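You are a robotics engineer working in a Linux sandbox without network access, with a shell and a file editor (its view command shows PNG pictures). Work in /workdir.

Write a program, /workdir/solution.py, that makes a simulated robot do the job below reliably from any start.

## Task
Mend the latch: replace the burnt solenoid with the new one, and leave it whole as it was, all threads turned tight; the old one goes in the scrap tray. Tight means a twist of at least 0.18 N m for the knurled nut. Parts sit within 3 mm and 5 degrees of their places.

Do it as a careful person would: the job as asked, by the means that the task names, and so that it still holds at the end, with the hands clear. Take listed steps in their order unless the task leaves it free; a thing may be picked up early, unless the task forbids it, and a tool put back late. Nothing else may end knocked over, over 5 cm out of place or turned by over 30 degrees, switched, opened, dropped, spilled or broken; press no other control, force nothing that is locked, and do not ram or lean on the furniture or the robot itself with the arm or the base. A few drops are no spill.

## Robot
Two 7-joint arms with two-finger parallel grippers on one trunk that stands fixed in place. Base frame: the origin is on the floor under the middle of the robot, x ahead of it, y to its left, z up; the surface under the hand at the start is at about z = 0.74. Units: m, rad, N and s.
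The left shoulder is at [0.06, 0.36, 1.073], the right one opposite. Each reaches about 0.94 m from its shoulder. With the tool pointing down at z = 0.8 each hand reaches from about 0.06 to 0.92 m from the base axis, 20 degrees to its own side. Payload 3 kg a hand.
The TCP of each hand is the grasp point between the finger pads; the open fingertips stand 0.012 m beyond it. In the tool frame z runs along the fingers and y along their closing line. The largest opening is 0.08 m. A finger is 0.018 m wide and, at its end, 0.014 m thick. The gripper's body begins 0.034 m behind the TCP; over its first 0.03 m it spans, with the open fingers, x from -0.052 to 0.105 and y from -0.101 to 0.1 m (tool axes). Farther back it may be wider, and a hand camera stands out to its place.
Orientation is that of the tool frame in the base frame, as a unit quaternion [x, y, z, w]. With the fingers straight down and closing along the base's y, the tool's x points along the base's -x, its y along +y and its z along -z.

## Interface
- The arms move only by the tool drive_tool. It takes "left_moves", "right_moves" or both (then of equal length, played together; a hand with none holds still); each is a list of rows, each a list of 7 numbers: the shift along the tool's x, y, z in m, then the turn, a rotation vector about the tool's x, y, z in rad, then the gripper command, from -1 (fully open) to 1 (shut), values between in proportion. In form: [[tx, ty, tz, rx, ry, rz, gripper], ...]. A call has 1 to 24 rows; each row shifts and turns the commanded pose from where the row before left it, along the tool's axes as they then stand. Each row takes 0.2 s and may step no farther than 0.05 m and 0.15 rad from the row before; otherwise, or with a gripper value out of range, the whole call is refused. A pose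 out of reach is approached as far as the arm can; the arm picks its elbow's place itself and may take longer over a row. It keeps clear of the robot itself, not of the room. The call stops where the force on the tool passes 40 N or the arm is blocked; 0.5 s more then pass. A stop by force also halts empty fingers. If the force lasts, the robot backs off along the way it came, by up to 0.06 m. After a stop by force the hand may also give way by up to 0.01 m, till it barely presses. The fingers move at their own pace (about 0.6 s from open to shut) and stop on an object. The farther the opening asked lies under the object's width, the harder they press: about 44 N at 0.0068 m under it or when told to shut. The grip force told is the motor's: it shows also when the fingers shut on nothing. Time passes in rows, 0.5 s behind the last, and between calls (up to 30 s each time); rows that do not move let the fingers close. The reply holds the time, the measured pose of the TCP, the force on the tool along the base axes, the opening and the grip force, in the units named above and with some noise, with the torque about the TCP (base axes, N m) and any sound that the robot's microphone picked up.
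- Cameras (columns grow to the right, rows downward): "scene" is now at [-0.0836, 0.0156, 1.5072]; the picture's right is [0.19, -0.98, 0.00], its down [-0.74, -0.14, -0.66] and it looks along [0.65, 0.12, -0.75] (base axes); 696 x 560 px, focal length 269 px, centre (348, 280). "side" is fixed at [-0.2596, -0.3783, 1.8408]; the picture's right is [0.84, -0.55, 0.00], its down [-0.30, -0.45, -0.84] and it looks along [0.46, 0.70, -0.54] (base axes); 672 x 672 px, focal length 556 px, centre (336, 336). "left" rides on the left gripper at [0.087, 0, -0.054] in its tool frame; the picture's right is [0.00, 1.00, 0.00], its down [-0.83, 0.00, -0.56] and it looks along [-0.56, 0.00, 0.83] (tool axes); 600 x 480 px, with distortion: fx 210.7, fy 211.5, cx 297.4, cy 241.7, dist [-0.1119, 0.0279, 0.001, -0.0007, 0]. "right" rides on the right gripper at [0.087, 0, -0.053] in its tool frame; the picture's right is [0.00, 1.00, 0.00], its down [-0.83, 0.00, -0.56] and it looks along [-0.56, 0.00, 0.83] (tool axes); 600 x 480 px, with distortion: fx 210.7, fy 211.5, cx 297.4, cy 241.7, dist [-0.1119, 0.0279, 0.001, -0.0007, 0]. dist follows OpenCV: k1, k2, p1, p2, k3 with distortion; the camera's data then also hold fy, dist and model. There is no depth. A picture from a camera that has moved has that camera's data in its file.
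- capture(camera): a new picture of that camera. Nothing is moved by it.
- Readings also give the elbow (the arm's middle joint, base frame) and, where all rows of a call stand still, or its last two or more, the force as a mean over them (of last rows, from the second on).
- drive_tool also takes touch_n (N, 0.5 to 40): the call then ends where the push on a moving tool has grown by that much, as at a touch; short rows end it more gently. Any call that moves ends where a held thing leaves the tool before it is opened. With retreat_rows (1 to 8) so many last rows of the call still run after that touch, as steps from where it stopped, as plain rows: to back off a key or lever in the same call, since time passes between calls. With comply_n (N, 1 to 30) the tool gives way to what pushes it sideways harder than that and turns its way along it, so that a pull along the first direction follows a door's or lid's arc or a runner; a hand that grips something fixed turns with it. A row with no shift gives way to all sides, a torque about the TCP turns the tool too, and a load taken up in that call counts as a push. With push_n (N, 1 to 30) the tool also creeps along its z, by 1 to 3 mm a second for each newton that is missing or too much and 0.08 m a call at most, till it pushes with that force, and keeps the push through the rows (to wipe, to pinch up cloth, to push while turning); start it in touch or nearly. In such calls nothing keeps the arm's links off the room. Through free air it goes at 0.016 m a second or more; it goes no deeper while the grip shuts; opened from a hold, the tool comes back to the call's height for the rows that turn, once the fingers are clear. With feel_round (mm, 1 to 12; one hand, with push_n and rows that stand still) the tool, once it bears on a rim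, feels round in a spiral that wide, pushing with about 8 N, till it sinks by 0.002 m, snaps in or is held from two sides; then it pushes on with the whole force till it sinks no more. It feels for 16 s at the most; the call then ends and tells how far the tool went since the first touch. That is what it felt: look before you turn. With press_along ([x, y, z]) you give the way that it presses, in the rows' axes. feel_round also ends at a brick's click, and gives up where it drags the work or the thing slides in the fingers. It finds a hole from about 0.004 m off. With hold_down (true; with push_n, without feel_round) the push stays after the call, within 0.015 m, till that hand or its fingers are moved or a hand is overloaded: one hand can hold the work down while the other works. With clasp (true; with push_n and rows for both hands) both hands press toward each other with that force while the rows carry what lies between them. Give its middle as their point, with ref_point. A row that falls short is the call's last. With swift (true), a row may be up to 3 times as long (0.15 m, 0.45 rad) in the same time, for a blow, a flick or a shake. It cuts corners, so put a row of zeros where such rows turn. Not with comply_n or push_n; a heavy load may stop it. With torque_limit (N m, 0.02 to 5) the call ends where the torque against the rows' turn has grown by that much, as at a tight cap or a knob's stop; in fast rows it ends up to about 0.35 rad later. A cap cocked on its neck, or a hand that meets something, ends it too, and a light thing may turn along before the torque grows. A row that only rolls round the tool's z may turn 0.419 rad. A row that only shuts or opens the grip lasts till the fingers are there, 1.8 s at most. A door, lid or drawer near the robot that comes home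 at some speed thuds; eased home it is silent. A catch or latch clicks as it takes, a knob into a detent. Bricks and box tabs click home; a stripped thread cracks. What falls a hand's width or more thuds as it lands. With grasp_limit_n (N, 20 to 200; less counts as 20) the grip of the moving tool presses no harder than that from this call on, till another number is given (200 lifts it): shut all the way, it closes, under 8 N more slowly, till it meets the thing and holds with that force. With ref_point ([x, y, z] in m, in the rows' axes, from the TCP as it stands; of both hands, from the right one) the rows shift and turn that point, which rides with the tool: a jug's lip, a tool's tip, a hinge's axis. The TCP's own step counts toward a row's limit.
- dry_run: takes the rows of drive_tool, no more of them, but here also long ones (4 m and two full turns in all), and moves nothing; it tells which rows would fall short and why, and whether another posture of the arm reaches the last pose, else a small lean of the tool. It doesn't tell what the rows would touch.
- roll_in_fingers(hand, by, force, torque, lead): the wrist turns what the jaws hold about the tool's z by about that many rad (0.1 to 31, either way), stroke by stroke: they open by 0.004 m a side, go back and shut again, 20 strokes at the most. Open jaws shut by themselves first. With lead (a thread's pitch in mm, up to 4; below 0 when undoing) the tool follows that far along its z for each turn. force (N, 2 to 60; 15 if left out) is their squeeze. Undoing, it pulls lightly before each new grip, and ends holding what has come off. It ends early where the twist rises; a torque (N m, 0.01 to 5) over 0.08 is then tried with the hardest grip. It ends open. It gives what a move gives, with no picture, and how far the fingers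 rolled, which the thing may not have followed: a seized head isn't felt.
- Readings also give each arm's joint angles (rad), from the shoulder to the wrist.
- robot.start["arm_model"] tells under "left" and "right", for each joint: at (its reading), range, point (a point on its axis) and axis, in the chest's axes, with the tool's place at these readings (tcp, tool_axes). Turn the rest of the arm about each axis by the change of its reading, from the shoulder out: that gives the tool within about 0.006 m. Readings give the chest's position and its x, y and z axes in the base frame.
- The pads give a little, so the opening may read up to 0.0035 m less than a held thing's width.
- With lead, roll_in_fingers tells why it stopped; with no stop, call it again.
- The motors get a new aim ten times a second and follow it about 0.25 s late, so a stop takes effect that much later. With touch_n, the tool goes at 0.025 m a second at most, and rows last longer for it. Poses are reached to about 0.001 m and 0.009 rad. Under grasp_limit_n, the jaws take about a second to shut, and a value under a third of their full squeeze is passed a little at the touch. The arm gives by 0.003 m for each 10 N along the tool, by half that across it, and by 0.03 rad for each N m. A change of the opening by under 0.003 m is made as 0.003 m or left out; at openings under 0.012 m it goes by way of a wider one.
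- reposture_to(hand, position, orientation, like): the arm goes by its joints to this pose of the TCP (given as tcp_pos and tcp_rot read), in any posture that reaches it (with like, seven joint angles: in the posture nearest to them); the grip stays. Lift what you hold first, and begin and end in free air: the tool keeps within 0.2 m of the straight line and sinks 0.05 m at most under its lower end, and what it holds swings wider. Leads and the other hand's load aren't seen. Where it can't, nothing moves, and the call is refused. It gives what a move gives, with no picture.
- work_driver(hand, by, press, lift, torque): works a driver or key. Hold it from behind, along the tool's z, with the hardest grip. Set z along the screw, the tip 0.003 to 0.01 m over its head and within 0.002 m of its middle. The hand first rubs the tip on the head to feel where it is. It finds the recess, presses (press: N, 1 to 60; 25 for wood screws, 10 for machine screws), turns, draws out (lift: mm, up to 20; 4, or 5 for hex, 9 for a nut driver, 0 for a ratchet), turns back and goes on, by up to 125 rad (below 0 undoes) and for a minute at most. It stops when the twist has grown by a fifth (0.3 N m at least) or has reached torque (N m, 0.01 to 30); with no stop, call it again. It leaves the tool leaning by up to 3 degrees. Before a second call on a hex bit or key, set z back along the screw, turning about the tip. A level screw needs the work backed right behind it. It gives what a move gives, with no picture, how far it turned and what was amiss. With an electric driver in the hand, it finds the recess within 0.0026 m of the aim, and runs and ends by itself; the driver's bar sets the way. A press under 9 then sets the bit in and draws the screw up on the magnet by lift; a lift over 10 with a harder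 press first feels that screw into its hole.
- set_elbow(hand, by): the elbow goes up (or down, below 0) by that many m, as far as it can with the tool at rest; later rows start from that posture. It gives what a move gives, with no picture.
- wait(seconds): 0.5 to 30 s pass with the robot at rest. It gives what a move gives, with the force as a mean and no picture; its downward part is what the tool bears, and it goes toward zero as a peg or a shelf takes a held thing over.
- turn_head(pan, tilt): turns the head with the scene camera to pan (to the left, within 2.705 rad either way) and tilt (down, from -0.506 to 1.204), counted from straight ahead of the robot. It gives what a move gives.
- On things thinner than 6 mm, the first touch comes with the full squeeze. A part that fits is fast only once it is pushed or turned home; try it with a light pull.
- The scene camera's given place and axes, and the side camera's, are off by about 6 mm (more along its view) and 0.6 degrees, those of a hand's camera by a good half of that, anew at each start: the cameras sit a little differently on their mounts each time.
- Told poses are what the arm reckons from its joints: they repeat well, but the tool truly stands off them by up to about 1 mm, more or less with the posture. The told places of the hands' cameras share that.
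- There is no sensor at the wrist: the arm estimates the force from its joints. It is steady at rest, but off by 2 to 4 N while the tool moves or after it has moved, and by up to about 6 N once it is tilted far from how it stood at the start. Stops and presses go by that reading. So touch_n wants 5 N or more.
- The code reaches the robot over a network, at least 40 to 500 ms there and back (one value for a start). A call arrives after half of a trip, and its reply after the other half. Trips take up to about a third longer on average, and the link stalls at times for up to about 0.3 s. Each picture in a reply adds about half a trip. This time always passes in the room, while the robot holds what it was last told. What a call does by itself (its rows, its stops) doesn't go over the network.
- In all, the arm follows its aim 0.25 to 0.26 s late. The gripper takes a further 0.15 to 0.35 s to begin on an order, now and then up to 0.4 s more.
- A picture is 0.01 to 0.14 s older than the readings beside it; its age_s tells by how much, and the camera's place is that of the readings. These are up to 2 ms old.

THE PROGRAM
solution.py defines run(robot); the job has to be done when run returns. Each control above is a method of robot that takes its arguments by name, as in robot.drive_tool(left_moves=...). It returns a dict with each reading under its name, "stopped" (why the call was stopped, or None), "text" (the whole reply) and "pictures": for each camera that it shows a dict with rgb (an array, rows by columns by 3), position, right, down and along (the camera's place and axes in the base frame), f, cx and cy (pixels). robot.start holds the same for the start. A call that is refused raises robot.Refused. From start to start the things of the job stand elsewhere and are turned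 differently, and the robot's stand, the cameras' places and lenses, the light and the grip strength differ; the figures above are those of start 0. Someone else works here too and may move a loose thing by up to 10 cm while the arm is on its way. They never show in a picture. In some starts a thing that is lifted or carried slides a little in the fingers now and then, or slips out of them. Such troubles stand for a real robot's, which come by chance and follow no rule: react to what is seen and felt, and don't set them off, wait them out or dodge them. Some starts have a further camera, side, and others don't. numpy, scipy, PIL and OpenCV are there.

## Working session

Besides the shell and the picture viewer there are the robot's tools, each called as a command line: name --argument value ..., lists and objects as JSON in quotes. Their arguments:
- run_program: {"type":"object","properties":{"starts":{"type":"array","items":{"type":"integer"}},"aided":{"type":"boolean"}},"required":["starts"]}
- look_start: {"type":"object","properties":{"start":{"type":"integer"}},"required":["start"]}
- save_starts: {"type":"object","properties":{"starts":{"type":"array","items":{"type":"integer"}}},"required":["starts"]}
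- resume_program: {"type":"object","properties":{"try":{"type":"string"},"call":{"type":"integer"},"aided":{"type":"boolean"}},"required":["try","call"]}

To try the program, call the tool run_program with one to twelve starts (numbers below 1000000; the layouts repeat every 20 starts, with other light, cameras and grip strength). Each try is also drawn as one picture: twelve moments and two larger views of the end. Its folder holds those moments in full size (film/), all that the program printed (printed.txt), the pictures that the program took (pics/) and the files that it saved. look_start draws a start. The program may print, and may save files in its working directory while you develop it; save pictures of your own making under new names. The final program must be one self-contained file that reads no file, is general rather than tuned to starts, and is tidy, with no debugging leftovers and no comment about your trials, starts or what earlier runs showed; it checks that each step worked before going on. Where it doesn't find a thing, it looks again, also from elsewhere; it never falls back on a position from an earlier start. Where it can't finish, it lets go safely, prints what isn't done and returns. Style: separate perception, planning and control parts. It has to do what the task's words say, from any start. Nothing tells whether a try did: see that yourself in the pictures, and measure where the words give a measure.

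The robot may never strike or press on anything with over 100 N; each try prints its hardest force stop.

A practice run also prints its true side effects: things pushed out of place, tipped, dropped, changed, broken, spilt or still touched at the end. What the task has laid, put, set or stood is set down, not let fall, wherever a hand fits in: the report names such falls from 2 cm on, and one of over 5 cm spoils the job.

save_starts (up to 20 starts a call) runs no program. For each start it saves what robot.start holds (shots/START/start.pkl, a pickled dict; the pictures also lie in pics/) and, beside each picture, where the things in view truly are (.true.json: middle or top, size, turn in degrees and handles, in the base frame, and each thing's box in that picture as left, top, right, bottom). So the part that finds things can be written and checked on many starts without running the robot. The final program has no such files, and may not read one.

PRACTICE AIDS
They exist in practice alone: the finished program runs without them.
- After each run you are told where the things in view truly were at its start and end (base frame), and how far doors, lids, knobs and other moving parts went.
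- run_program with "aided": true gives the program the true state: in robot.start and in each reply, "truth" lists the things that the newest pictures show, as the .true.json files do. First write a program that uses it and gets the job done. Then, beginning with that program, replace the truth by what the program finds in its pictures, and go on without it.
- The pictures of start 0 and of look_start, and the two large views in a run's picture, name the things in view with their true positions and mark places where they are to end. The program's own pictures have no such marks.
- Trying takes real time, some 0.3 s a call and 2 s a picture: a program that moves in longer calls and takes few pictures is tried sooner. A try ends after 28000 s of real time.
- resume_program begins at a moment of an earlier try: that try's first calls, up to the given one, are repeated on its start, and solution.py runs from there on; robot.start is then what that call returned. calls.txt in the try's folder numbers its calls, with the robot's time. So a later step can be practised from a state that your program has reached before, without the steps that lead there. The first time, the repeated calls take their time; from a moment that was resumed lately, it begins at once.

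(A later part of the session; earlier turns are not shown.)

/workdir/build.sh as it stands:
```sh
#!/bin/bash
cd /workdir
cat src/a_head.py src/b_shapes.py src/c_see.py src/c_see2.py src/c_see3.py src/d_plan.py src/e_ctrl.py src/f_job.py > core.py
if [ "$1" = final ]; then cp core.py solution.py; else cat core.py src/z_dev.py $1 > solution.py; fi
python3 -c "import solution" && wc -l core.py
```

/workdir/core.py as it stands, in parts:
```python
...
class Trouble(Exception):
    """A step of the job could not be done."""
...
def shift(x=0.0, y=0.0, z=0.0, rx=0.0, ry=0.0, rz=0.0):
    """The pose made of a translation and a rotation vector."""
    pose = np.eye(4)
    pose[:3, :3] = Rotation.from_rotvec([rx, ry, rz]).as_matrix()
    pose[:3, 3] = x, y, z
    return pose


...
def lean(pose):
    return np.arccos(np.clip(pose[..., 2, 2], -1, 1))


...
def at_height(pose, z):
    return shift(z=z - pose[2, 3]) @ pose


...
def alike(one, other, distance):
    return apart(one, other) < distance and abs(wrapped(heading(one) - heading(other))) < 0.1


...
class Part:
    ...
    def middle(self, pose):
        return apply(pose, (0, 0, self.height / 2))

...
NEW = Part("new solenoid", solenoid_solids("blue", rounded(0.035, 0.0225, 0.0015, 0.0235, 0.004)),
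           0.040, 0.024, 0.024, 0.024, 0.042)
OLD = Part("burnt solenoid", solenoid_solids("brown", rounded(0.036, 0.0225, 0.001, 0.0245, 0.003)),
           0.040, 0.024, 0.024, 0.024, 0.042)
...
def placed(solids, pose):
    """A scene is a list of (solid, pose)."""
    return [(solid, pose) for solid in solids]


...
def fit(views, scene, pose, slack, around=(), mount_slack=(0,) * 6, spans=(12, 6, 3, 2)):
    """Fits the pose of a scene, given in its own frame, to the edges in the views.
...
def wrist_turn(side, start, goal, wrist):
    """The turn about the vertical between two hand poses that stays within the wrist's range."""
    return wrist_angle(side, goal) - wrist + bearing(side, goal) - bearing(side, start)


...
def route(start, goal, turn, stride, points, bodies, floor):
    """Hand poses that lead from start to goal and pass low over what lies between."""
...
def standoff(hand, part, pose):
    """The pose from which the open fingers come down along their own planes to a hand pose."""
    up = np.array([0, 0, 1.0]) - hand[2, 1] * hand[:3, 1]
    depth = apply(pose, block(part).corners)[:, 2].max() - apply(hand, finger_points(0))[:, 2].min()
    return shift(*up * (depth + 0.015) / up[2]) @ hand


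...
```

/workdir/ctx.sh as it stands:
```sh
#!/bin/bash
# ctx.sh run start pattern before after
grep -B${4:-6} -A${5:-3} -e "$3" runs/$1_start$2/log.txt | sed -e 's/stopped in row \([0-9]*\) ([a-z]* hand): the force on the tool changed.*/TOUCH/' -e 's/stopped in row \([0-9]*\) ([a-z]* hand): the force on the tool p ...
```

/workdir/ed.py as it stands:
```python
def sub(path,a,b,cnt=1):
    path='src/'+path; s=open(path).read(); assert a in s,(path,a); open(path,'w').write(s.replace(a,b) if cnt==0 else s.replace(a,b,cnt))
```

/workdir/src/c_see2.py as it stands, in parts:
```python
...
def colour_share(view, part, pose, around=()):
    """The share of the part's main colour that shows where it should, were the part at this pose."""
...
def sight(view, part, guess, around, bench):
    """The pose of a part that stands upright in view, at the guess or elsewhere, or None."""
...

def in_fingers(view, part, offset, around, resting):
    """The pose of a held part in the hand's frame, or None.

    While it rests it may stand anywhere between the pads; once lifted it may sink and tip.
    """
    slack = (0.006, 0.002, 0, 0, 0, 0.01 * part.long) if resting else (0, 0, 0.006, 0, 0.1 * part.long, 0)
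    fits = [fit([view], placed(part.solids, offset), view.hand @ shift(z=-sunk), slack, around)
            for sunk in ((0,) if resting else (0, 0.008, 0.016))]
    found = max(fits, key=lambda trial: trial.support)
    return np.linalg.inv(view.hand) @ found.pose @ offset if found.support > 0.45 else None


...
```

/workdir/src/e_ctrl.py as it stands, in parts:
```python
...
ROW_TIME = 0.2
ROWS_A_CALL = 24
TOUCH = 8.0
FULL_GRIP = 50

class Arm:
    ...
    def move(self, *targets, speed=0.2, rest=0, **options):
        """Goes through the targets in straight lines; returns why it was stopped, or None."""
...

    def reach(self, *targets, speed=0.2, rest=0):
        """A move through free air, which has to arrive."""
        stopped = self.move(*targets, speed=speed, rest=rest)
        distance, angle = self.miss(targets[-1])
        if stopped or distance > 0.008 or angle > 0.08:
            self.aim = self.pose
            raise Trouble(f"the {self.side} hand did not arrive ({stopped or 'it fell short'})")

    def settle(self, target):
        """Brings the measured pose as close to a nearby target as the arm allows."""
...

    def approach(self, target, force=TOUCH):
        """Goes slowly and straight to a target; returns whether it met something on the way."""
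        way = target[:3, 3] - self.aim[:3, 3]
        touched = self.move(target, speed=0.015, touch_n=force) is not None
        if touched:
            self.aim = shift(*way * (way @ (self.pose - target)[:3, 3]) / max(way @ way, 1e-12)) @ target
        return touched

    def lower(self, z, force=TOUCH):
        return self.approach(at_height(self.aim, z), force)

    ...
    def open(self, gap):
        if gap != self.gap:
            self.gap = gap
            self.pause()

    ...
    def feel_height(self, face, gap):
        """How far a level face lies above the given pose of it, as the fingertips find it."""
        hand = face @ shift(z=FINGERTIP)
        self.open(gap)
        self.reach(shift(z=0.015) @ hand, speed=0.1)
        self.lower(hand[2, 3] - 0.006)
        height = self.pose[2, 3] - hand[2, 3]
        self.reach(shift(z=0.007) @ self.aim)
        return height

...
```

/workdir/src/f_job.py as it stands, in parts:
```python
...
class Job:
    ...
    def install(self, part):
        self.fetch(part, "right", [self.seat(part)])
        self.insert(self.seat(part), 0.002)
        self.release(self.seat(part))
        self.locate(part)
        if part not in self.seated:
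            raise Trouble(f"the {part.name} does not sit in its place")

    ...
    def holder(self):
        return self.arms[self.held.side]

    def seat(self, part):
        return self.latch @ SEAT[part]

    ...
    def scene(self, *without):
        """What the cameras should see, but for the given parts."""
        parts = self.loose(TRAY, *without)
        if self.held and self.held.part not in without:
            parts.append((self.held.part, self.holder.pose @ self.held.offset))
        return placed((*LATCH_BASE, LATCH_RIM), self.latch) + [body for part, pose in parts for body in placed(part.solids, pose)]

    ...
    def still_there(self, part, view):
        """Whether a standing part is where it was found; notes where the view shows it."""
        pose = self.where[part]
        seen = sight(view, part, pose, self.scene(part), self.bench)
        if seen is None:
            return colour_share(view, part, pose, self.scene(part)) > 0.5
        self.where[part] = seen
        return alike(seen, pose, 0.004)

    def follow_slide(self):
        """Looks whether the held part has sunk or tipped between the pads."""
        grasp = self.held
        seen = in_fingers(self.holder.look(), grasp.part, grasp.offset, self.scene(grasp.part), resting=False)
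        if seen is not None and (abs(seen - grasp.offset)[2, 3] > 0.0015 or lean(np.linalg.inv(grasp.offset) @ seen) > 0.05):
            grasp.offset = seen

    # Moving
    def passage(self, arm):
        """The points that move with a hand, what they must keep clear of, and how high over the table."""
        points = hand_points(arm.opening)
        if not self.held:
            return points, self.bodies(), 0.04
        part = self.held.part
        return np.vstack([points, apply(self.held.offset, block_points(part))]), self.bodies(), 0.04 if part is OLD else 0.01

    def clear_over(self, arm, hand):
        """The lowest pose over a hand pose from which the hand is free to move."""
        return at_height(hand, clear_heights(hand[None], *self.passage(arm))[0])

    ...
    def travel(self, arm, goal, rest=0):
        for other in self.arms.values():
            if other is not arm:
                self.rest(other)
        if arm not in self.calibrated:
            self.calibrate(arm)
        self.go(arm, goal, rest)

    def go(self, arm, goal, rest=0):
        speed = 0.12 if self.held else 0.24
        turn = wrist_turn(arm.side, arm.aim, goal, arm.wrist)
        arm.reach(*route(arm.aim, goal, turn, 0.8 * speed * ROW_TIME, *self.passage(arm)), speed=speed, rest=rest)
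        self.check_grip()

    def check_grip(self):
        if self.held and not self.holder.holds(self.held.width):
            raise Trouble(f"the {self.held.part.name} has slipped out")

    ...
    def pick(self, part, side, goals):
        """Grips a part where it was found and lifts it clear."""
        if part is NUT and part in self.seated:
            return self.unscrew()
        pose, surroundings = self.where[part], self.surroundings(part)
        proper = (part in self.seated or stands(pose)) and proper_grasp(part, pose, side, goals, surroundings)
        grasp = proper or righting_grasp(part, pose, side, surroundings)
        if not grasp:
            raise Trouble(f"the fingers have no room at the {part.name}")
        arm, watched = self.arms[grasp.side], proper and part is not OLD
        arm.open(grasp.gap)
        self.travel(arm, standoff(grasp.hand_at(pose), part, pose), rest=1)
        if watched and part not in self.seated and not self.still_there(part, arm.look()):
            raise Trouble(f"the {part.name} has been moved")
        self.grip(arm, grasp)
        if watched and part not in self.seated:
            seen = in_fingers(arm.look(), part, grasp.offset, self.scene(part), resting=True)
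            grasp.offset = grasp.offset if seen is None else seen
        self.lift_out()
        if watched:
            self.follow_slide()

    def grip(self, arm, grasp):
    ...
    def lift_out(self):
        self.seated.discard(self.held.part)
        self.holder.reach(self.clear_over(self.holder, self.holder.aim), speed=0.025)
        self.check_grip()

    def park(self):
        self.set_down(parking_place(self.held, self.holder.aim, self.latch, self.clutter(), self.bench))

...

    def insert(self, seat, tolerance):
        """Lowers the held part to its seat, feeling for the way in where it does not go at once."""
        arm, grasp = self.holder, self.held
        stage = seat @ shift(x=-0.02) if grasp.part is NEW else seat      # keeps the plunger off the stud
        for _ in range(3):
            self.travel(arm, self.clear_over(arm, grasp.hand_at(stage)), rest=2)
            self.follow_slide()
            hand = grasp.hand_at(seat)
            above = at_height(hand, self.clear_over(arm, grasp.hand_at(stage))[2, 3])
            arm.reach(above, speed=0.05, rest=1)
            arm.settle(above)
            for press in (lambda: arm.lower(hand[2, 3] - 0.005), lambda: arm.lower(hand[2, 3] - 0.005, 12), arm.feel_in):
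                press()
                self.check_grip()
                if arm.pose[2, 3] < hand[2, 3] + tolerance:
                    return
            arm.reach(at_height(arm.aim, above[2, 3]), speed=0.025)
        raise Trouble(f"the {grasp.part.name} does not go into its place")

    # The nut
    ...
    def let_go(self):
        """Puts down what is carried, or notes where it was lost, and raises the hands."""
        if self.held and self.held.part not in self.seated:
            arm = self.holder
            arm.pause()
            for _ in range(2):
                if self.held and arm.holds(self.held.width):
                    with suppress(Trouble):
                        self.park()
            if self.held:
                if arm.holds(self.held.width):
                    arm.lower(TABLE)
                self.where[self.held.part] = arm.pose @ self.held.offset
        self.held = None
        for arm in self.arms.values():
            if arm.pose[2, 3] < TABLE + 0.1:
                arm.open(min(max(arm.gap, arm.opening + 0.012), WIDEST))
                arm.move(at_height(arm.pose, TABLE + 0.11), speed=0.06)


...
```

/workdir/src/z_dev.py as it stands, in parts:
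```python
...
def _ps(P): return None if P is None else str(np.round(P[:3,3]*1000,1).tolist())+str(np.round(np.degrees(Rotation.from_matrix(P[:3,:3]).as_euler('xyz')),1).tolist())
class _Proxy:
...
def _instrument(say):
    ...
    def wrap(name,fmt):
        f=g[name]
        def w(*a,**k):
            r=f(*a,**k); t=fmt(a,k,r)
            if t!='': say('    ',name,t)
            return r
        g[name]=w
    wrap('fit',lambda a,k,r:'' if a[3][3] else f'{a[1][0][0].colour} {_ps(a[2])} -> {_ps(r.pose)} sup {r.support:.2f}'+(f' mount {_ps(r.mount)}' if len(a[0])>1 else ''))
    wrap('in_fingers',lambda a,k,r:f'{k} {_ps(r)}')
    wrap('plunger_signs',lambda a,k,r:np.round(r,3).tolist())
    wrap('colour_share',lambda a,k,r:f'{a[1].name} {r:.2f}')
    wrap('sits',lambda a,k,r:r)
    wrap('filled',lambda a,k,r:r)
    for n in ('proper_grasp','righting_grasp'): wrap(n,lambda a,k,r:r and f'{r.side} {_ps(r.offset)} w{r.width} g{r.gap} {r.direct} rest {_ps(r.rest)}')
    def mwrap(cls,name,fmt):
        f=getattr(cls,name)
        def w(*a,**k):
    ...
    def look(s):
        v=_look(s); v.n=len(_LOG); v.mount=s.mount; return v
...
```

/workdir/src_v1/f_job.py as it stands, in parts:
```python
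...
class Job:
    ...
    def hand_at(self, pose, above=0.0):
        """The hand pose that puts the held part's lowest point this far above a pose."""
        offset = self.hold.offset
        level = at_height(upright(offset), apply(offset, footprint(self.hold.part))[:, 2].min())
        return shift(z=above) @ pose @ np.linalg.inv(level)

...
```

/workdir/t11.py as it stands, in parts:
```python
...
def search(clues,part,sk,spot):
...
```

```bash
cd /workdir && cp -r src tmp/src_024 && cat > tmp/e1.py <<'EOF'
import sys; sys.path.insert(0,'.')
from ed import sub
sub('c_see2.py','''def in_fingers(view, part, offset, around, resting):
    """The pose of a held part in the hand's frame, or None.

    While it rests it may stand anywhere between the pads; once lifted it may sink and tip.
    """
    slack = (0.006, 0.002, 0, 0, 0, 0.01 * part.long) if resting else (0, 0, 0.006, 0, 0.1 * part.long, 0)
    fits = [fit([view], placed(part.solids, offset), view.hand @ shift(z=-sunk), slack, around)
            for sunk in ((0,) if resting else (0, 0.008, 0.016))]
    found = max(fits, key=lambda trial: trial.support)
    return np.linalg.inv(view.hand) @ found.pose @ offset if found.support > 0.45 else None
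''','''def in_fingers(view, part, offset, around):
    """A lifted part's pose in the hand's frame: the given one, unless it has plainly slid or tipped between the pads."""
    slack = (0.003 * part.long, 0.001, 0.006, 0, 0.1 * part.long, 0.01 * part.long)
    found = max((fit([view], placed(part.solids, offset), view.hand @ shift(z=-sunk), slack, around)
                 for sunk in np.arange(0, part.height, 0.008)), key=lambda trial: trial.support)
    slide = np.linalg.inv(view.hand) @ found.pose
    along, _, up = part.middle(slide @ offset) - part.middle(offset)
    plain = found.support > 0.45 and (max(abs(along), -up) > 0.0025 or lean(slide) > 0.075)
    return slide @ offset if plain else offset
''')
sub('f_job.py','''        """Whether a standing part is where it was found; notes where the view shows it."""
        pose = self.where[part]
        seen = sight(view, part, pose, self.scene(part), self.bench)
        if seen is None:
            return colour_share(view, part, pose, self.scene(part)) > 0.5
        self.where[part] = seen
        return alike(seen, pose, 0.004)

    def follow_slide(self):
        """Looks whether the held part has sunk or tipped between the pads."""
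        grasp = self.held
        seen = in_fingers(self.holder.look(), grasp.part, grasp.offset, self.scene(grasp.part), resting=False)
        if seen is not None and (abs(seen - grasp.offset)[2, 3] > 0.0015 or lean(np.linalg.inv(grasp.offset) @ seen) > 0.05):
            grasp.offset = seen
''','''        """Whether a standing part is where it was found; if not, notes where the view shows it."""
        pose = self.where[part]
        seen = sight(view, part, pose, self.scene(part), self.bench)
        if seen is None:
            return colour_share(view, part, pose, self.scene(part)) > 0.5
        if not alike(seen, pose, 0.004):
            self.where[part] = seen
        return self.where[part] is pose

    def follow_slide(self):
        grasp = self.held
        grasp.offset = in_fingers(self.holder.look(), grasp.part, grasp.offset, self.scene(grasp.part))
''')
sub('f_job.py','''        speed = 0.12 if self.held else 0.24
        turn = wrist_turn(arm.side, arm.aim, goal, arm.wrist)
        arm.reach(*route(arm.aim, goal, turn, 0.8 * speed * ROW_TIME, *self.passage(arm)), speed=speed, rest=rest)
        self.check_grip()
''','''        """Moves a hand over what lies on its way. A held part may slide and hang lower, so it is carried by touch."""
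        speed, guard = (0.12, {"touch_n": BUMP}) if self.held else (0.24, {})
        turn = wrist_turn(arm.side, arm.aim, goal, arm.wrist)
        arm.reach(*route(arm.aim, goal, turn, 0.8 * speed * ROW_TIME, *self.passage(arm)), speed=speed, rest=rest, **guard)
        self.check_grip()
''')
sub('f_job.py','''        arm, watched = self.arms[grasp.side], proper and part is not OLD
        arm.open(grasp.gap)
        self.travel(arm, standoff(grasp.hand_at(pose), part, pose), rest=1)
        if watched and part not in self.seated and not self.still_there(part, arm.look()):
            raise Trouble(f"the {part.name} has been moved")
        self.grip(arm, grasp)
        if watched and part not in self.seated:
            seen = in_fingers(arm.look(), part, grasp.offset, self.scene(part), resting=True)
            grasp.offset = grasp.offset if seen is None else seen
        self.lift_out()
        if watched:
            self.follow_slide()
''','''        arm = self.arms[grasp.side]
        arm.open(grasp.gap)
        self.travel(arm, standoff(grasp.hand_at(pose), part, pose), rest=1)
        if proper and part not in (OLD, *self.seated) and not self.still_there(part, arm.look()):
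            raise Trouble(f"the {part.name} has been moved")
        self.grip(arm, grasp)
        self.lift_out()
''')
sub('f_job.py','''    def insert(self, seat, tolerance):
        """Lowers the held part to its seat, feeling for the way in where it does not go at once."""
        arm, grasp = self.holder, self.held
        stage = seat @ shift(x=-0.02) if grasp.part is NEW else seat      # keeps the plunger off the stud
        for _ in range(3):
            self.travel(arm, self.clear_over(arm, grasp.hand_at(stage)), rest=2)
            self.follow_slide()
            hand = grasp.hand_at(seat)
            above = at_height(hand, self.clear_over(arm, grasp.hand_at(stage))[2, 3])
            arm.reach(above, speed=0.05, rest=1)
            arm.settle(above)
            for press in (lambda: arm.lower(hand[2, 3] - 0.005), lambda: arm.lower(hand[2, 3] - 0.005, 12), arm.feel_in):
                press()
                self.check_grip()
                if arm.pose[2, 3] < hand[2, 3] + tolerance:
                    return
            arm.reach(at_height(arm.aim, above[2, 3]), speed=0.025)
        raise Trouble(f"the {grasp.part.name} does not go into its place")
''','''    def insert(self, seat, tolerance):
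        """Lowers the held part to its seat, feeling for the way in if need be; returns whether it went all the way."""
        arm, grasp = self.holder, self.held
        stage = seat @ shift(x=-0.02) if grasp.part is NEW else seat      # keeps the plunger off the stud
        self.travel(arm, self.clear_over(arm, grasp.hand_at(stage)), rest=2)
        self.follow_slide()
        hand = grasp.hand_at(seat)
        above = at_height(hand, self.clear_over(arm, grasp.hand_at(stage))[2, 3])
        arm.reach(at_height(arm.aim, above[2, 3]), above, speed=0.025, rest=1)
        arm.settle(above)
        for press in (lambda: arm.lower(hand[2, 3] - 0.005), lambda: arm.lower(hand[2, 3] - 0.005, 12), arm.feel_in):
            press()
            self.check_grip()
            if arm.pose[2, 3] < hand[2, 3] + tolerance:
                return True
        return False
''')
sub('f_job.py','''        self.insert(self.seat(part), 0.002)
''','''        if not self.insert(self.seat(part), 0.002):
            raise Trouble(f"the {part.name} does not go into its place")
''')
sub('f_job.py','''                    with suppress(Trouble):
                        self.park()
''','''                    with suppress(Trouble):
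                        arm.reach(shift(z=0.015) @ arm.aim, speed=0.025, rest=1)
                        self.follow_slide()
                        self.park()
''')
sub('e_ctrl.py','''TOUCH = 8.0
''','''TOUCH = 8.0                                   # of what the hand is feeling for
BUMP = 15.0                                   # against what should not be in the way
''')
sub('e_ctrl.py','''    def reach(self, *targets, speed=0.2, rest=0):
        """A move through free air, which has to arrive."""
        stopped = self.move(*targets, speed=speed, rest=rest)
''','''    def reach(self, *targets, **options):
        """A move through free air, which has to arrive."""
        stopped = self.move(*targets, **options)
''')
sub('e_ctrl.py','''    def approach(self, target, force=TOUCH):''','''    def approach(self, target, force=TOUCH, speed=0.015):''')
sub('e_ctrl.py','''self.move(target, speed=0.015, touch_n=force)''','''self.move(target, speed=speed, touch_n=force)''')
sub('e_ctrl.py','''        self.reach(shift(z=0.015) @ hand, speed=0.1)
        self.lower(hand[2, 3] - 0.006)
''','''        self.reach(shift(z=0.012) @ hand, speed=0.1)
        self.approach(shift(z=-0.006) @ hand, speed=0.007)
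''')
sub('z_dev.py',"""wrap('in_fingers',lambda a,k,r:f'{k} {_ps(r)}')""","""wrap('in_fingers',lambda a,k,r:'same' if r is a[2] else f'SLID {_ps(a[2])} -> {_ps(r)}')""")
EOF
python3 tmp/e1.py && ./build.sh
```

```text
1769 core.py
```

run_program --starts '[2,4,8,9,10,12,13,15,16,17,18,19]' --aided true

```text
start 2: the program ran to its end; ended at 583 s after 251 calls; force stops 0; side effects: none; picture: runs/025_start2/film.png
truly, at the start (base frame, m): solenoid middle [0.468, -0.105, 0.752], turned 164.0 degrees; latch cover middle [0.398, 0.051, 0.769], turned -90.0 degrees; knurled nut middle [0.398, 0.051, 0.793], turned -90.0 degrees; scrap tray top [0.377, 0.203, 0.744], turned 14.0 degrees; leaflet middle [0.678, -0.055, 0.873], turned -71.0 degrees; scrap tray middle [0.377, 0.203, 0.752], turned 14.0 degrees; orange t-shirt middle [0.397, -0.456, 0.763], its own corners (two of the hem, then the upper outer ends) [[0.308, -0.476, 0.742], [0.378, -0.535, 0.755], [0.452, -0.544, 0.751], [0.362, -0.355, 0.741]], the middle of its top edge [0.504, -0.489, 0.754], 24% lying open
truly, at the end (base frame, m): solenoid middle [0.398, 0.019, 0.765], turned -90.0 degrees; latch cover middle [0.398, 0.051, 0.769], turned -90.0 degrees; knurled nut middle [0.398, 0.051, 0.793], turned -113.0 degrees; burnt solenoid middle [0.373, 0.208, 0.756], turned -41.0 degrees; scrap tray top [0.377, 0.203, 0.744], turned 14.0 degrees; orange t-shirt middle [0.397, -0.456, 0.763], its own corners (two of the hem, then the upper outer ends) [[0.308, -0.476, 0.742], [0.378, -0.535, 0.755], [0.452, -0.544, 0.751], [0.362, -0.355, 0.741]], the middle of its top edge [0.504, -0.489, 0.754], 24% lying open; scrap tray middle [0.377, 0.203, 0.752], turned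 14.0 degrees
The latch is mended, and the burnt solenoid lies in the scrap tray.

start 4: the program ran to its end; ended at 596 s after 263 calls; force stops 0; side effects: none; picture: runs/025_start4/film.png
truly, at the start (base frame, m): solenoid middle [0.595, -0.215, 0.752], turned -165.0 degrees; latch cover middle [0.498, 0.001, 0.769], turned -90.0 degrees; knurled nut middle [0.498, 0.001, 0.793], turned -90.0 degrees; scrap tray top [0.508, 0.16, 0.744], turned -6.0 degrees; leaflet middle [0.774, 0.021, 0.873], turned -80.0 degrees; scrap tray middle [0.508, 0.16, 0.752], turned -6.0 degrees; orange t-shirt middle [0.497, -0.506, 0.763], its own corners (two of the hem, then the upper outer ends) [[0.408, -0.526, 0.742], [0.478, -0.585, 0.755], [0.552, -0.594, 0.751], [0.462, -0.405, 0.741]], the middle of its top edge [0.604, -0.539, 0.754], 24% lying open
truly, at the end (base frame, m): solenoid middle [0.498, -0.031, 0.765], turned -90.0 degrees; latch cover middle [0.498, 0.001, 0.769], turned -90.0 degrees; knurled nut middle [0.498, 0.001, 0.793], turned 111.0 degrees; burnt solenoid middle [0.506, 0.166, 0.756], turned -61.0 degrees; scrap tray top [0.508, 0.159, 0.744], turned -6.0 degrees; orange t-shirt middle [0.497, -0.506, 0.763], its own corners (two of the hem, then the upper outer ends) [[0.408, -0.526, 0.742], [0.478, -0.585, 0.755], [0.552, -0.594, 0.751], [0.462, -0.405, 0.741]], the middle of its top edge [0.604, -0.539, 0.754], 24% lying open; scrap tray middle [0.508, 0.159, 0.752], turned -6.0 degrees
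The latch is mended, and the burnt solenoid lies in the scrap tray.

start 8: the program ran to its end; ended at 525 s after 268 calls; force stops 0; side effects: none; picture: runs/025_start8/film.png
truly, at the start (base frame, m): solenoid middle [0.38, -0.258, 0.752], turned 87.0 degrees; latch cover middle [0.398, -0.049, 0.769], turned -90.0 degrees; knurled nut middle [0.398, -0.049, 0.793], turned -90.0 degrees; scrap tray top [0.403, 0.142, 0.744], turned 5.0 degrees; leaflet middle [0.749, -0.074, 0.873], turned -73.0 degrees; orange t-shirt middle [0.397, -0.556, 0.763], its own corners (two of the hem, then the upper outer ends) [[0.308, -0.576, 0.742], [0.378, -0.635, 0.755], [0.452, -0.644, 0.751], [0.362, -0.455, 0.741]], the middle of its top edge [0.504, -0.589, 0.754], 24% lying open; scrap tray middle [0.403, 0.142, 0.752], turned 5.0 degrees
truly, at the end (base frame, m): solenoid middle [0.398, -0.081, 0.765], turned -90.0 degrees; latch cover middle [0.398, -0.049, 0.769], turned -90.0 degrees; knurled nut middle [0.398, -0.049, 0.793], turned 147.0 degrees; burnt solenoid middle [0.4, 0.151, 0.756], turned -50.0 degrees; scrap tray top [0.403, 0.142, 0.744], turned 5.0 degrees; orange t-shirt middle [0.397, -0.556, 0.763], its own corners (two of the hem, then the upper outer ends) [[0.308, -0.576, 0.742], [0.378, -0.635, 0.755], [0.452, -0.644, 0.751], [0.362, -0.455, 0.741]], the middle of its top edge [0.504, -0.589, 0.754], 24% lying open; scrap tray middle [0.403, 0.142, 0.752], turned 5.0 degrees
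The latch is mended, and the burnt solenoid lies in the scrap tray.

start 9: the program ran to its end; ended at 696 s after 333 calls; force stops 0; side effects: none; picture: runs/025_start9/film.png
truly, at the start (base frame, m): solenoid middle [0.578, 0.034, 0.752], turned 26.0 degrees; latch cover middle [0.498, 0.001, 0.769], turned -90.0 degrees; knurled nut middle [0.498, 0.001, 0.793], turned -90.0 degrees; scrap tray top [0.477, 0.168, 0.744], turned -14.0 degrees; scrap tray middle [0.477, 0.168, 0.752], turned -14.0 degrees; leaflet middle [0.781, -0.051, 0.873], turned -106.0 degrees
truly, at the end (base frame, m): solenoid middle [0.498, -0.031, 0.765], turned -90.0 degrees; latch cover middle [0.498, 0.002, 0.769], turned -90.0 degrees; knurled nut middle [0.498, 0.001, 0.793], turned 146.0 degrees; burnt solenoid middle [0.476, 0.178, 0.756], turned -70.0 degrees; scrap tray top [0.477, 0.168, 0.744], turned -14.0 degrees; orange t-shirt middle [0.497, -0.506, 0.763], its own corners (two of the hem, then the upper outer ends) [[0.408, -0.526, 0.742], [0.478, -0.585, 0.755], [0.552, -0.594, 0.751], [0.462, -0.405, 0.741]], the middle of its top edge [0.604, -0.539, 0.754], 24% lying open; scrap tray middle [0.477, 0.168, 0.752], turned -14.0 degrees
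the left hand did not arrive (stopped in row 10 (left hand): the held thing left the tool; the commanded pose is now the measured one); trying again
solution.py:1819: UserWarning: Gimbal lock detected. Setting third angle to zero since it is not possible to uniquely determine all angles.
  r=f(*a,**k); say('    ',name,fmt(a,k,r)); return r
The latch is mended, and the burnt solenoid lies in the scrap tray.

start 10: the program ran to its end; ended at 567 s after 276 calls; force stops 0; side effects: none; picture: runs/025_start10/film.png
truly, at the start (base frame, m): solenoid middle [0.489, -0.016, 0.752], turned 37.0 degrees; latch cover middle [0.398, 0.001, 0.769], turned -90.0 degrees; knurled nut middle [0.398, 0.001, 0.793], turned -90.0 degrees; scrap tray top [0.415, 0.189, 0.744], turned -13.0 degrees; leaflet middle [0.747, -0.114, 0.873], turned -82.0 degrees; scrap tray middle [0.415, 0.189, 0.752], turned -13.0 degrees
truly, at the end (base frame, m): solenoid middle [0.398, -0.031, 0.765], turned -90.0 degrees; latch cover middle [0.398, 0.001, 0.769], turned -90.0 degrees; knurled nut middle [0.398, 0.001, 0.793], turned 165.0 degrees; burnt solenoid middle [0.411, 0.2, 0.756], turned -68.0 degrees; scrap tray top [0.415, 0.189, 0.744], turned -13.0 degrees; orange t-shirt middle [0.397, -0.506, 0.763], its own corners (two of the hem, then the upper outer ends) [[0.308, -0.526, 0.742], [0.378, -0.585, 0.755], [0.452, -0.594, 0.751], [0.362, -0.405, 0.741]], the middle of its top edge [0.504, -0.539, 0.754], 24% lying open; scrap tray middle [0.415, 0.189, 0.752], turned -13.0 degrees
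The latch is mended, and the burnt solenoid lies in the scrap tray.

start 12: the program ran to its end; ended at 561 s after 251 calls; force stops 0; side effects: none; picture: runs/025_start12/film.png
truly, at the start (base frame, m): solenoid middle [0.341, -0.153, 0.752], turned -22.0 degrees; latch cover middle [0.398, 0.001, 0.769], turned -90.0 degrees; knurled nut middle [0.398, 0.001, 0.793], turned -90.0 degrees; scrap tray top [0.473, 0.152, 0.744], turned -32.0 degrees; scrap tray middle [0.473, 0.152, 0.752], turned -32.0 degrees; leaflet middle [0.765, -0.059, 0.873], turned -79.0 degrees; orange t-shirt middle [0.397, -0.506, 0.763], its own corners (two of the hem, then the upper outer ends) [[0.308, -0.526, 0.742], [0.378, -0.585, 0.755], [0.452, -0.594, 0.751], [0.362, -0.405, 0.741]], the middle of its top edge [0.504, -0.539, 0.754], 24% lying open
truly, at the end (base frame, m): solenoid middle [0.398, -0.032, 0.765], turned -90.0 degrees; latch cover middle [0.398, 0.001, 0.769], turned -90.0 degrees; knurled nut middle [0.398, 0.001, 0.793], turned 129.0 degrees; burnt solenoid middle [0.475, 0.158, 0.756], turned -87.0 degrees; scrap tray top [0.473, 0.152, 0.744], turned -32.0 degrees; orange t-shirt middle [0.397, -0.506, 0.763], its own corners (two of the hem, then the upper outer ends) [[0.308, -0.526, 0.742], [0.378, -0.585, 0.755], [0.452, -0.594, 0.751], [0.362, -0.405, 0.741]], the middle of its top edge [0.504, -0.539, 0.754], 24% lying open; scrap tray middle [0.473, 0.152, 0.752], turned -32.0 degrees
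The latch is mended, and the burnt solenoid lies in the scrap tray.

start 13: the program ran to its end; ended at 542 s after 273 calls; force stops 0; side effects: none; picture: runs/025_start13/film.png
truly, at the start (base frame, m): solenoid middle [0.462, -0.207, 0.752], turned 60.0 degrees; latch cover middle [0.498, 0.051, 0.769], turned -90.0 degrees; knurled nut middle [0.498, 0.051, 0.793], turned -90.0 degrees; scrap tray top [0.507, 0.24, 0.744], turned -4.0 degrees; scrap tray middle [0.507, 0.24, 0.752], turned -4.0 degrees; orange t-shirt middle [0.497, -0.456, 0.763], its own corners (two of the hem, then the upper outer ends) [[0.408, -0.476, 0.742], [0.478, -0.535, 0.755], [0.552, -0.544, 0.751], [0.462, -0.355, 0.741]], the middle of its top edge [0.604, -0.489, 0.754], 24% lying open; leaflet middle [0.841, 0.061, 0.873], turned -82.0 degrees
truly, at the end (base frame, m): latch cover middle [0.498, 0.051, 0.769], turned -90.0 degrees; knurled nut middle [0.498, 0.051, 0.793], turned 154.0 degrees; burnt solenoid middle [0.501, 0.246, 0.756], turned -59.0 degrees; scrap tray top [0.507, 0.24, 0.744], turned -4.0 degrees; orange t-shirt middle [0.497, -0.456, 0.763], its own corners (two of the hem, then the upper outer ends) [[0.408, -0.476, 0.742], [0.478, -0.535, 0.755], [0.552, -0.544, 0.751], [0.462, -0.355, 0.741]], the middle of its top edge [0.604, -0.489, 0.754], 24% lying open; scrap tray middle [0.507, 0.24, 0.752], turned -4.0 degrees
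The latch is mended, and the burnt solenoid lies in the scrap tray.

start 15: the program ran to its end; ended at 524 s after 256 calls; force stops 0; side effects: none; picture: runs/025_start15/film.png
truly, at the start (base frame, m): solenoid middle [0.603, -0.112, 0.752], turned -116.0 degrees; latch cover middle [0.448, -0.049, 0.769], turned -90.0 degrees; knurled nut middle [0.448, -0.049, 0.793], turned -90.0 degrees; scrap tray top [0.419, 0.121, 0.744], turned -31.0 degrees; scrap tray middle [0.419, 0.121, 0.752], turned -31.0 degrees; leaflet middle [0.792, -0.112, 0.873], turned -81.0 degrees; orange t-shirt middle [0.447, -0.556, 0.763], its own corners (two of the hem, then the upper outer ends) [[0.358, -0.576, 0.742], [0.428, -0.635, 0.755], [0.502, -0.644, 0.751], [0.412, -0.455, 0.741]], the middle of its top edge [0.554, -0.589, 0.754], 24% lying open
truly, at the end (base frame, m): solenoid middle [0.448, -0.081, 0.765], turned -90.0 degrees; latch cover middle [0.448, -0.049, 0.769], turned -90.0 degrees; knurled nut middle [0.448, -0.049, 0.793], turned 123.0 degrees; burnt solenoid middle [0.419, 0.131, 0.756], turned -86.0 degrees; scrap tray top [0.419, 0.121, 0.744], turned -31.0 degrees; orange t-shirt middle [0.447, -0.556, 0.763], its own corners (two of the hem, then the upper outer ends) [[0.358, -0.576, 0.742], [0.428, -0.635, 0.755], [0.502, -0.644, 0.751], [0.412, -0.455, 0.741]], the middle of its top edge [0.554, -0.589, 0.754], 24% lying open; scrap tray middle [0.419, 0.121, 0.752], turned -31.0 degrees
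The latch is mended, and the burnt solenoid lies in the scrap tray.

start 16: the program ran to its end; ended at 615 s after 331 calls; force stops 0; side effects: none; picture: runs/025_start16/film.png
truly, at the start (base frame, m): solenoid middle [0.443, -0.136, 0.752], turned 105.0 degrees; latch cover middle [0.448, 0.001, 0.769], turned -90.0 degrees; knurled nut middle [0.448, 0.001, 0.793], turned -90.0 degrees; scrap tray top [0.408, 0.146, 0.744], turned -2.0 degrees; scrap tray middle [0.408, 0.146, 0.752], turned -2.0 degrees; leaflet middle [0.766, 0.011, 0.873], turned -82.0 degrees; orange t-shirt middle [0.447, -0.506, 0.763], its own corners (two of the hem, then the upper outer ends) [[0.358, -0.526, 0.742], [0.428, -0.585, 0.755], [0.502, -0.594, 0.751], [0.412, -0.405, 0.741]], the middle of its top edge [0.554, -0.539, 0.754], 24% lying open
truly, at the end (base frame, m): solenoid middle [0.448, -0.031, 0.765], turned -90.0 degrees; latch cover middle [0.448, 0.001, 0.769], turned -90.0 degrees; knurled nut middle [0.448, 0.001, 0.793], turned 157.0 degrees; burnt solenoid middle [0.406, 0.152, 0.756], turned -57.0 degrees; scrap tray top [0.408, 0.146, 0.744], turned -2.0 degrees; orange t-shirt middle [0.447, -0.506, 0.763], its own corners (two of the hem, then the upper outer ends) [[0.358, -0.526, 0.742], [0.428, -0.585, 0.755], [0.502, -0.594, 0.751], [0.412, -0.405, 0.741]], the middle of its top edge [0.554, -0.539, 0.754], 24% lying open; scrap tray middle [0.408, 0.146, 0.752], turned -2.0 degrees
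the right hand did not arrive (stopped in row 7 (right hand): the held thing left the tool; the commanded pose is now the measured one); trying again
the right hand did not arrive (stopped in row 5 (right hand): the held thing left the tool; the commanded pose is now the measured one); trying again
The latch is mended, and the burnt solenoid lies in the scrap tray.

start 17: the program ran to its end; ended at 566 s after 286 calls; force stops 0; side effects: none; picture: runs/025_start17/film.png
truly, at the start (base frame, m): solenoid middle [0.36, 0.056, 0.752], turned -108.0 degrees; latch cover middle [0.448, 0.051, 0.769], turned -90.0 degrees; knurled nut middle [0.448, 0.051, 0.793], turned -90.0 degrees; scrap tray top [0.5, 0.201, 0.744], turned -19.0 degrees; leaflet middle [0.784, -0.059, 0.873], turned -74.0 degrees; scrap tray middle [0.5, 0.201, 0.752], turned -19.0 degrees; orange t-shirt middle [0.447, -0.456, 0.763], its own corners (two of the hem, then the upper outer ends) [[0.358, -0.476, 0.742], [0.428, -0.535, 0.755], [0.502, -0.544, 0.751], [0.412, -0.355, 0.741]], the middle of its top edge [0.554, -0.489, 0.754], 24% lying open
truly, at the end (base frame, m): solenoid middle [0.448, 0.019, 0.765], turned -90.0 degrees; latch cover middle [0.448, 0.051, 0.769], turned -90.0 degrees; knurled nut middle [0.448, 0.051, 0.793], turned 125.0 degrees; burnt solenoid middle [0.498, 0.211, 0.756], turned -74.0 degrees; scrap tray top [0.5, 0.201, 0.744], turned -19.0 degrees; orange t-shirt middle [0.447, -0.456, 0.763], its own corners (two of the hem, then the upper outer ends) [[0.358, -0.476, 0.742], [0.428, -0.535, 0.755], [0.502, -0.544, 0.751], [0.412, -0.355, 0.741]], the middle of its top edge [0.554, -0.489, 0.754], 24% lying open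; scrap tray middle [0.5, 0.201, 0.752], turned -19.0 degrees
the new solenoid does not go into its place; trying again
The latch is mended, and the burnt solenoid lies in the scrap tray.

start 18: the program ran to its end; ended at 552 s after 266 calls; force stops 0; side effects: none; picture: runs/025_start18/film.png
truly, at the start (base frame, m): solenoid middle [0.542, 0.041, 0.752], turned -81.0 degrees; latch cover middle [0.448, 0.001, 0.769], turned -90.0 degrees; knurled nut middle [0.448, 0.001, 0.793], turned -90.0 degrees; scrap tray top [0.413, 0.155, 0.744], turned 13.0 degrees; scrap tray middle [0.413, 0.155, 0.752], turned 13.0 degrees; leaflet middle [0.722, -0.031, 0.873], turned -104.0 degrees; orange t-shirt middle [0.447, -0.506, 0.763], its own corners (two of the hem, then the upper outer ends) [[0.358, -0.526, 0.742], [0.428, -0.585, 0.755], [0.502, -0.594, 0.751], [0.412, -0.405, 0.741]], the middle of its top edge [0.554, -0.539, 0.754], 24% lying open
truly, at the end (base frame, m): solenoid middle [0.448, -0.031, 0.765], turned -90.0 degrees; latch cover middle [0.448, 0.001, 0.769], turned -90.0 degrees; knurled nut middle [0.448, 0.001, 0.793], turned 125.0 degrees; burnt solenoid middle [0.41, 0.159, 0.756], turned -42.0 degrees; scrap tray top [0.413, 0.155, 0.744], turned 13.0 degrees; orange t-shirt middle [0.447, -0.506, 0.763], its own corners (two of the hem, then the upper outer ends) [[0.358, -0.526, 0.742], [0.428, -0.585, 0.755], [0.502, -0.594, 0.751], [0.412, -0.405, 0.741]], the middle of its top edge [0.554, -0.539, 0.754], 24% lying open; scrap tray middle [0.413, 0.155, 0.752], turned 13.0 degrees
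The latch is mended, and the burnt solenoid lies in the scrap tray.

start 19: the program ran to its end; ended at 618 s after 286 calls; force stops 0; side effects: none; picture: runs/025_start19/film.png
truly, at the start (base frame, m): solenoid middle [0.335, -0.211, 0.752], turned 121.0 degrees; latch cover middle [0.398, 0.051, 0.769], turned -90.0 degrees; knurled nut middle [0.398, 0.051, 0.793], turned -90.0 degrees; scrap tray top [0.327, 0.202, 0.744], turned -7.0 degrees; leaflet middle [0.744, 0.063, 0.873], turned -75.0 degrees; scrap tray middle [0.327, 0.202, 0.752], turned -7.0 degrees; orange t-shirt middle [0.397, -0.456, 0.763], its own corners (two of the hem, then the upper outer ends) [[0.308, -0.476, 0.742], [0.378, -0.535, 0.755], [0.452, -0.544, 0.751], [0.362, -0.355, 0.741]], the middle of its top edge [0.504, -0.489, 0.754], 24% lying open
truly, at the end (base frame, m): solenoid middle [0.398, 0.019, 0.765], turned -90.0 degrees; latch cover middle [0.398, 0.051, 0.769], turned -90.0 degrees; knurled nut middle [0.398, 0.051, 0.793], turned 126.0 degrees; burnt solenoid middle [0.323, 0.21, 0.756], turned -62.0 degrees; scrap tray top [0.327, 0.202, 0.744], turned -7.0 degrees; orange t-shirt middle [0.397, -0.456, 0.763], its own corners (two of the hem, then the upper outer ends) [[0.308, -0.476, 0.742], [0.378, -0.535, 0.755], [0.452, -0.544, 0.751], [0.362, -0.355, 0.741]], the middle of its top edge [0.504, -0.489, 0.754], 24% lying open; scrap tray middle [0.327, 0.202, 0.752], turned -7.0 degrees
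The latch is mended, and the burnt solenoid lies in the scrap tray.
```

```bash
cd /workdir && grep -h "solenoi'" runs/025_start13/log.txt | tail -2 | cut -c1-200; W=180 ./ctx.sh 025 17 '^!! install' 22 12 | grep -v 'fitted\|rough_pose\|spots\|capture'
```

```text
      TRUTH {'solenoi': ([0.498, 0.018, 0.766], -90.0, 1)}
      TRUTH {'solenoi': ([0.498, 0.019, 0.765], -90.0, 0)}
      TRUTH {'solenoi': ([0.361,0.056,0.752],-108.0,0)}
#130 t262.8 drive r 2  [0.3585,0.0503,0.7739] [-0.0,0.2,72.3] F [-0.1,0.6,-1.7] Tz -0.36 o 0.0234 33.8  
      TRUTH {'solenoi': ([0.36,0.056,0.762],-108.0,0)}
>> insert
#131 t268.3 drive r 8 {'touch_n': 15.0} [0.4484,-0.0071,0.795] [-0.3,0.0,90.0] F [0.6,0.4,-0.8] Tz -0.02 o 0.0234 34.1  
      TRUTH {'solenoi': ([0.449,-0.001,0.78],-90.0,0)}
     fit blue [449.7,-7.1,795.1][-0.3,0.0,90.0] -> [448.8,-6.8,791.6][-0.3,-2.5,90.3] sup 0.94
     fit blue [449.7,-7.1,787.1][-0.3,0.0,90.0] -> [448.8,-6.0,791.0][-0.3,-3.0,90.3] sup 0.94
     fit blue [449.8,-7.1,779.1][-0.3,0.0,90.0] -> [448.9,-6.7,791.0][-0.3,-0.4,90.1] sup 0.83
     in_fingers SLID [0.0,0.0,-24.0][0.0,0.0,-0.0] -> [1.4,1.0,-27.5][-0.0,-2.6,0.3]
#133 t270.5 drive r 6  [0.4495,0.0133,0.7986] [-0.3,2.6,89.9] F [0.9,-0.1,-0.9] Tz -0.16 o 0.0234 33.6  
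      TRUTH {'solenoi': ([0.45,0.018,0.783],-90.0,2)}
#134 t271.6 drive r 2  [0.4487,0.0131,0.7984] [0.2,2.8,89.8] F [0.6,0.0,-1.2] Tz -0.1 o 0.0234 33.5  
      TRUTH {'solenoi': ([0.449,0.018,0.783],-90.0,2)}
#135 t272.6 drive r 2  [0.4497,0.0132,0.7979] [0.2,2.8,90.0] F [1.0,0.3,-0.5] Tz -0.08 o 0.0234 34.1  
      TRUTH {'solenoi': ([0.45,0.018,0.782],-90.0,2)}
#136 t274.5 drive r 8 {'touch_n': 8.0} [0.45,0.013,0.787] [0.0,2.4,90.0] F [1.3,0.4,0.2] Tz -0.11 o 0.0234 33.9  TOUCH
      TRUTH {'solenoi': ([0.45,0.018,0.771],-90.0,2)}
#137 t275.9 drive r 4 {'touch_n': 12} [0.4497,0.0127,0.7868] [-0.2,2.1,90.0] F [1.4,0.9,0.3] Tz -0.04 o 0.0234 34.3  TOUCH
#138 t284.0 drive r 4 {'push_n': 9,'feel_round': 3} [0.4487,0.0131,0.7838] [0.6,4.1,90.5] F [0.5,-0.5,0.5] Tz -0.01 o 0.0234 34.3  stopped in row 4 (right hand): it sank and bears 
      TRUTH {'solenoi': ([0.448,0.017,0.768],-89.0,5)}
!! install the new solenoid does not go into its place
>> let_go
#139 t284.8 drive r 1  [0.4487,0.0131,0.7838] [0.6,4.1,90.6] F [0.7,-0.7,0.4] Tz -0.01 o 0.0234 34.1  
#140 t286.2 drive r 4  [0.4487,0.0128,0.7987] [0.6,4.1,90.6] F [0.6,0.6,-1.8] Tz -0.27 o 0.0234 33.3  
      TRUTH {'solenoi': ([0.448,0.017,0.783],-89.0,5)}
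     fit blue [449.6,12.5,798.6][0.7,4.2,90.6] -> [449.5,13.2,798.2][0.7,4.3,90.7] sup 0.94
     fit blue [449.5,12.0,790.7][0.7,4.2,90.6] -> [449.6,14.2,797.3][0.7,3.7,90.7] sup 0.94
     fit blue [449.4,11.4,782.7][0.7,4.2,90.6] -> [450.3,12.4,793.4][0.7,3.2,90.5] sup 0.34
     in_fingers same
     parking_place [418.2,-99.0,740.0][0.0,0.0,90.1]
>> set_down
#142 t297.6 drive r 11 {'touch_n': 15.0} [0.4188,-0.0994,0.7774] [0.1,2.8,89.8] F [1.9,-0.5,-1.7] Tz 0.05 o 0.0234 34.5  
```

```bash
cd /workdir && cat > sumins.py <<'EOF'
# per start: the insertions (presses needed), slides, nut's last turns
import sys,re,glob
run=sys.argv[1]
for d in sorted(glob.glob(f'runs/{run}_start*'),key=lambda d:int(d.split('start')[1])):
    L=open(d+'/log.txt').read().split('\n'); out=[]; 
    for i,l in enumerate(L):
        if l.startswith('>> insert'):
            zs=[]; seen=False
            for m in L[i+1:]:
                if m.startswith('>>') or m.startswith('!!'): break
                if 'in_fingers' in m:
                    seen=True
                    if 'SLID' in m: zs.append('SLID')
                if seen and m.startswith('#') and ('touch_n' in m or 'feel_round' in m):
                    z=float(re.search(r'\} \[([^\]]*)\]',m).group(1).split(',')[2]); zs.append(('F' if 'feel_round' in m else '')+f'{(z-0.74)*1000:.1f}')
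            out.append('/'.join(zs))
    k=max([i for i,l in enumerate(L) if l.startswith('>> comes_tight')],default=None)
    tw=[]
    if k:
        last=[l for l in L[:k] if 'twist' in l][-1].split()[1]
        tw=[last]+[' '.join(l.split()[1:3]) for l in L[k:] if l.strip().startswith('twist')]
        yaws=[re.search(r"knurled': \(\[[^\]]*\], (-?[\d.]+)",l).group(1) for l in L[k-3:] if "'knurled'" in l]
        grip=[l for l in L[k:] if 'grasp_limit' in l][0].split(' o ')[1].split()[1]
        print(d.split('start')[1],out,tw,yaws,grip,[l.split()[1] for l in L if 'feel_height' in l])
    else: print(d,out)
EOF
python3 sumins.py 025
```

```text
2 ['41.9/37.2', '31.5', '65.3'] ['1.96', '0.19 True', '0.20 True'] ['-107.0', '-106.0', '-113.0'] 42.0 ['0.0003', '-0.0001']
4 ['42.2/37.6', '31.2', '65.8'] ['0.51', '0.03 True', '0.02 True'] ['114.0', '112.0', '111.0'] 40.8 ['0.0004', '-0.0001']
8 ['41.7/37.4', '31.7', '65.9'] ['3.28', '0.17 True', '0.27 True'] ['163.0', '153.0', '146.0', '147.0'] 34.0 ['0.0', '-0.0']
9 ['37.3', '31.9', '65.1'] ['2.60', '0.22 True', '0.03 True'] ['144.0', '145.0', '146.0'] 34.4 ['0.0003', '-0.0003']
10 ['42.0/37.3', '31.1', '65.3'] ['3.50', '0.27 True', '0.46 True', '0.03 True', '0.03 True'] ['-169.0', '-168.0', '179.0', '170.0', '166.0', '165.0'] 40.2 ['0.0003', '0.0']
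12 ['36.3', '31.5', '64.9'] ['4.09', '0.30 True', '0.12 True'] ['146.0', '128.0', '129.0'] 37.8 ['0.0003', '-0.0001']
13 ['42.4/42.2/F37.8', '31.9', '65.7'] ['4.57', '0.11 True', '0.14 True'] ['156.0', '157.0', '155.0', '153.0', '154.0'] 42.6 ['0.0007', '0.0002']
15 ['SLID/45.2/44.7/F37.5', '31.9', '64.7'] ['2.99', '0.09 True', '0.07 True'] ['122.0', '123.0'] 36.3 ['0.0004', '0.0']
16 ['', '41.1/38.0', '31.3', '65.6'] ['1.31', '0.36 True', '0.31 True', '0.02 True', '0.03 True'] ['-175.0', '169.0', '152.0', '154.0', '157.0'] 43.1 ['0.0005', '0.0']
17 ['SLID/47.0/46.8/F43.8', '37.3', '32.2', '64.9'] ['4.52', '0.32 True', '0.09 True', '0.23 True'] ['162.0', '144.0', '145.0', '139.0', '125.0'] 34.5 ['-0.0002', '0.0']
18 ['40.9/37.0', '31.7', '65.0'] ['3.05', '0.04 True', '0.13 True'] ['122.0', '123.0', '125.0', '124.0', '125.0'] 37.1 ['0.0006', '-0.0001']
19 ['37.3', '32.5', '66.6'] ['1.06', '0.21 True', '0.25 True'] ['128.0', '126.0'] 35.4 ['0.0004', '-0.0001']
```

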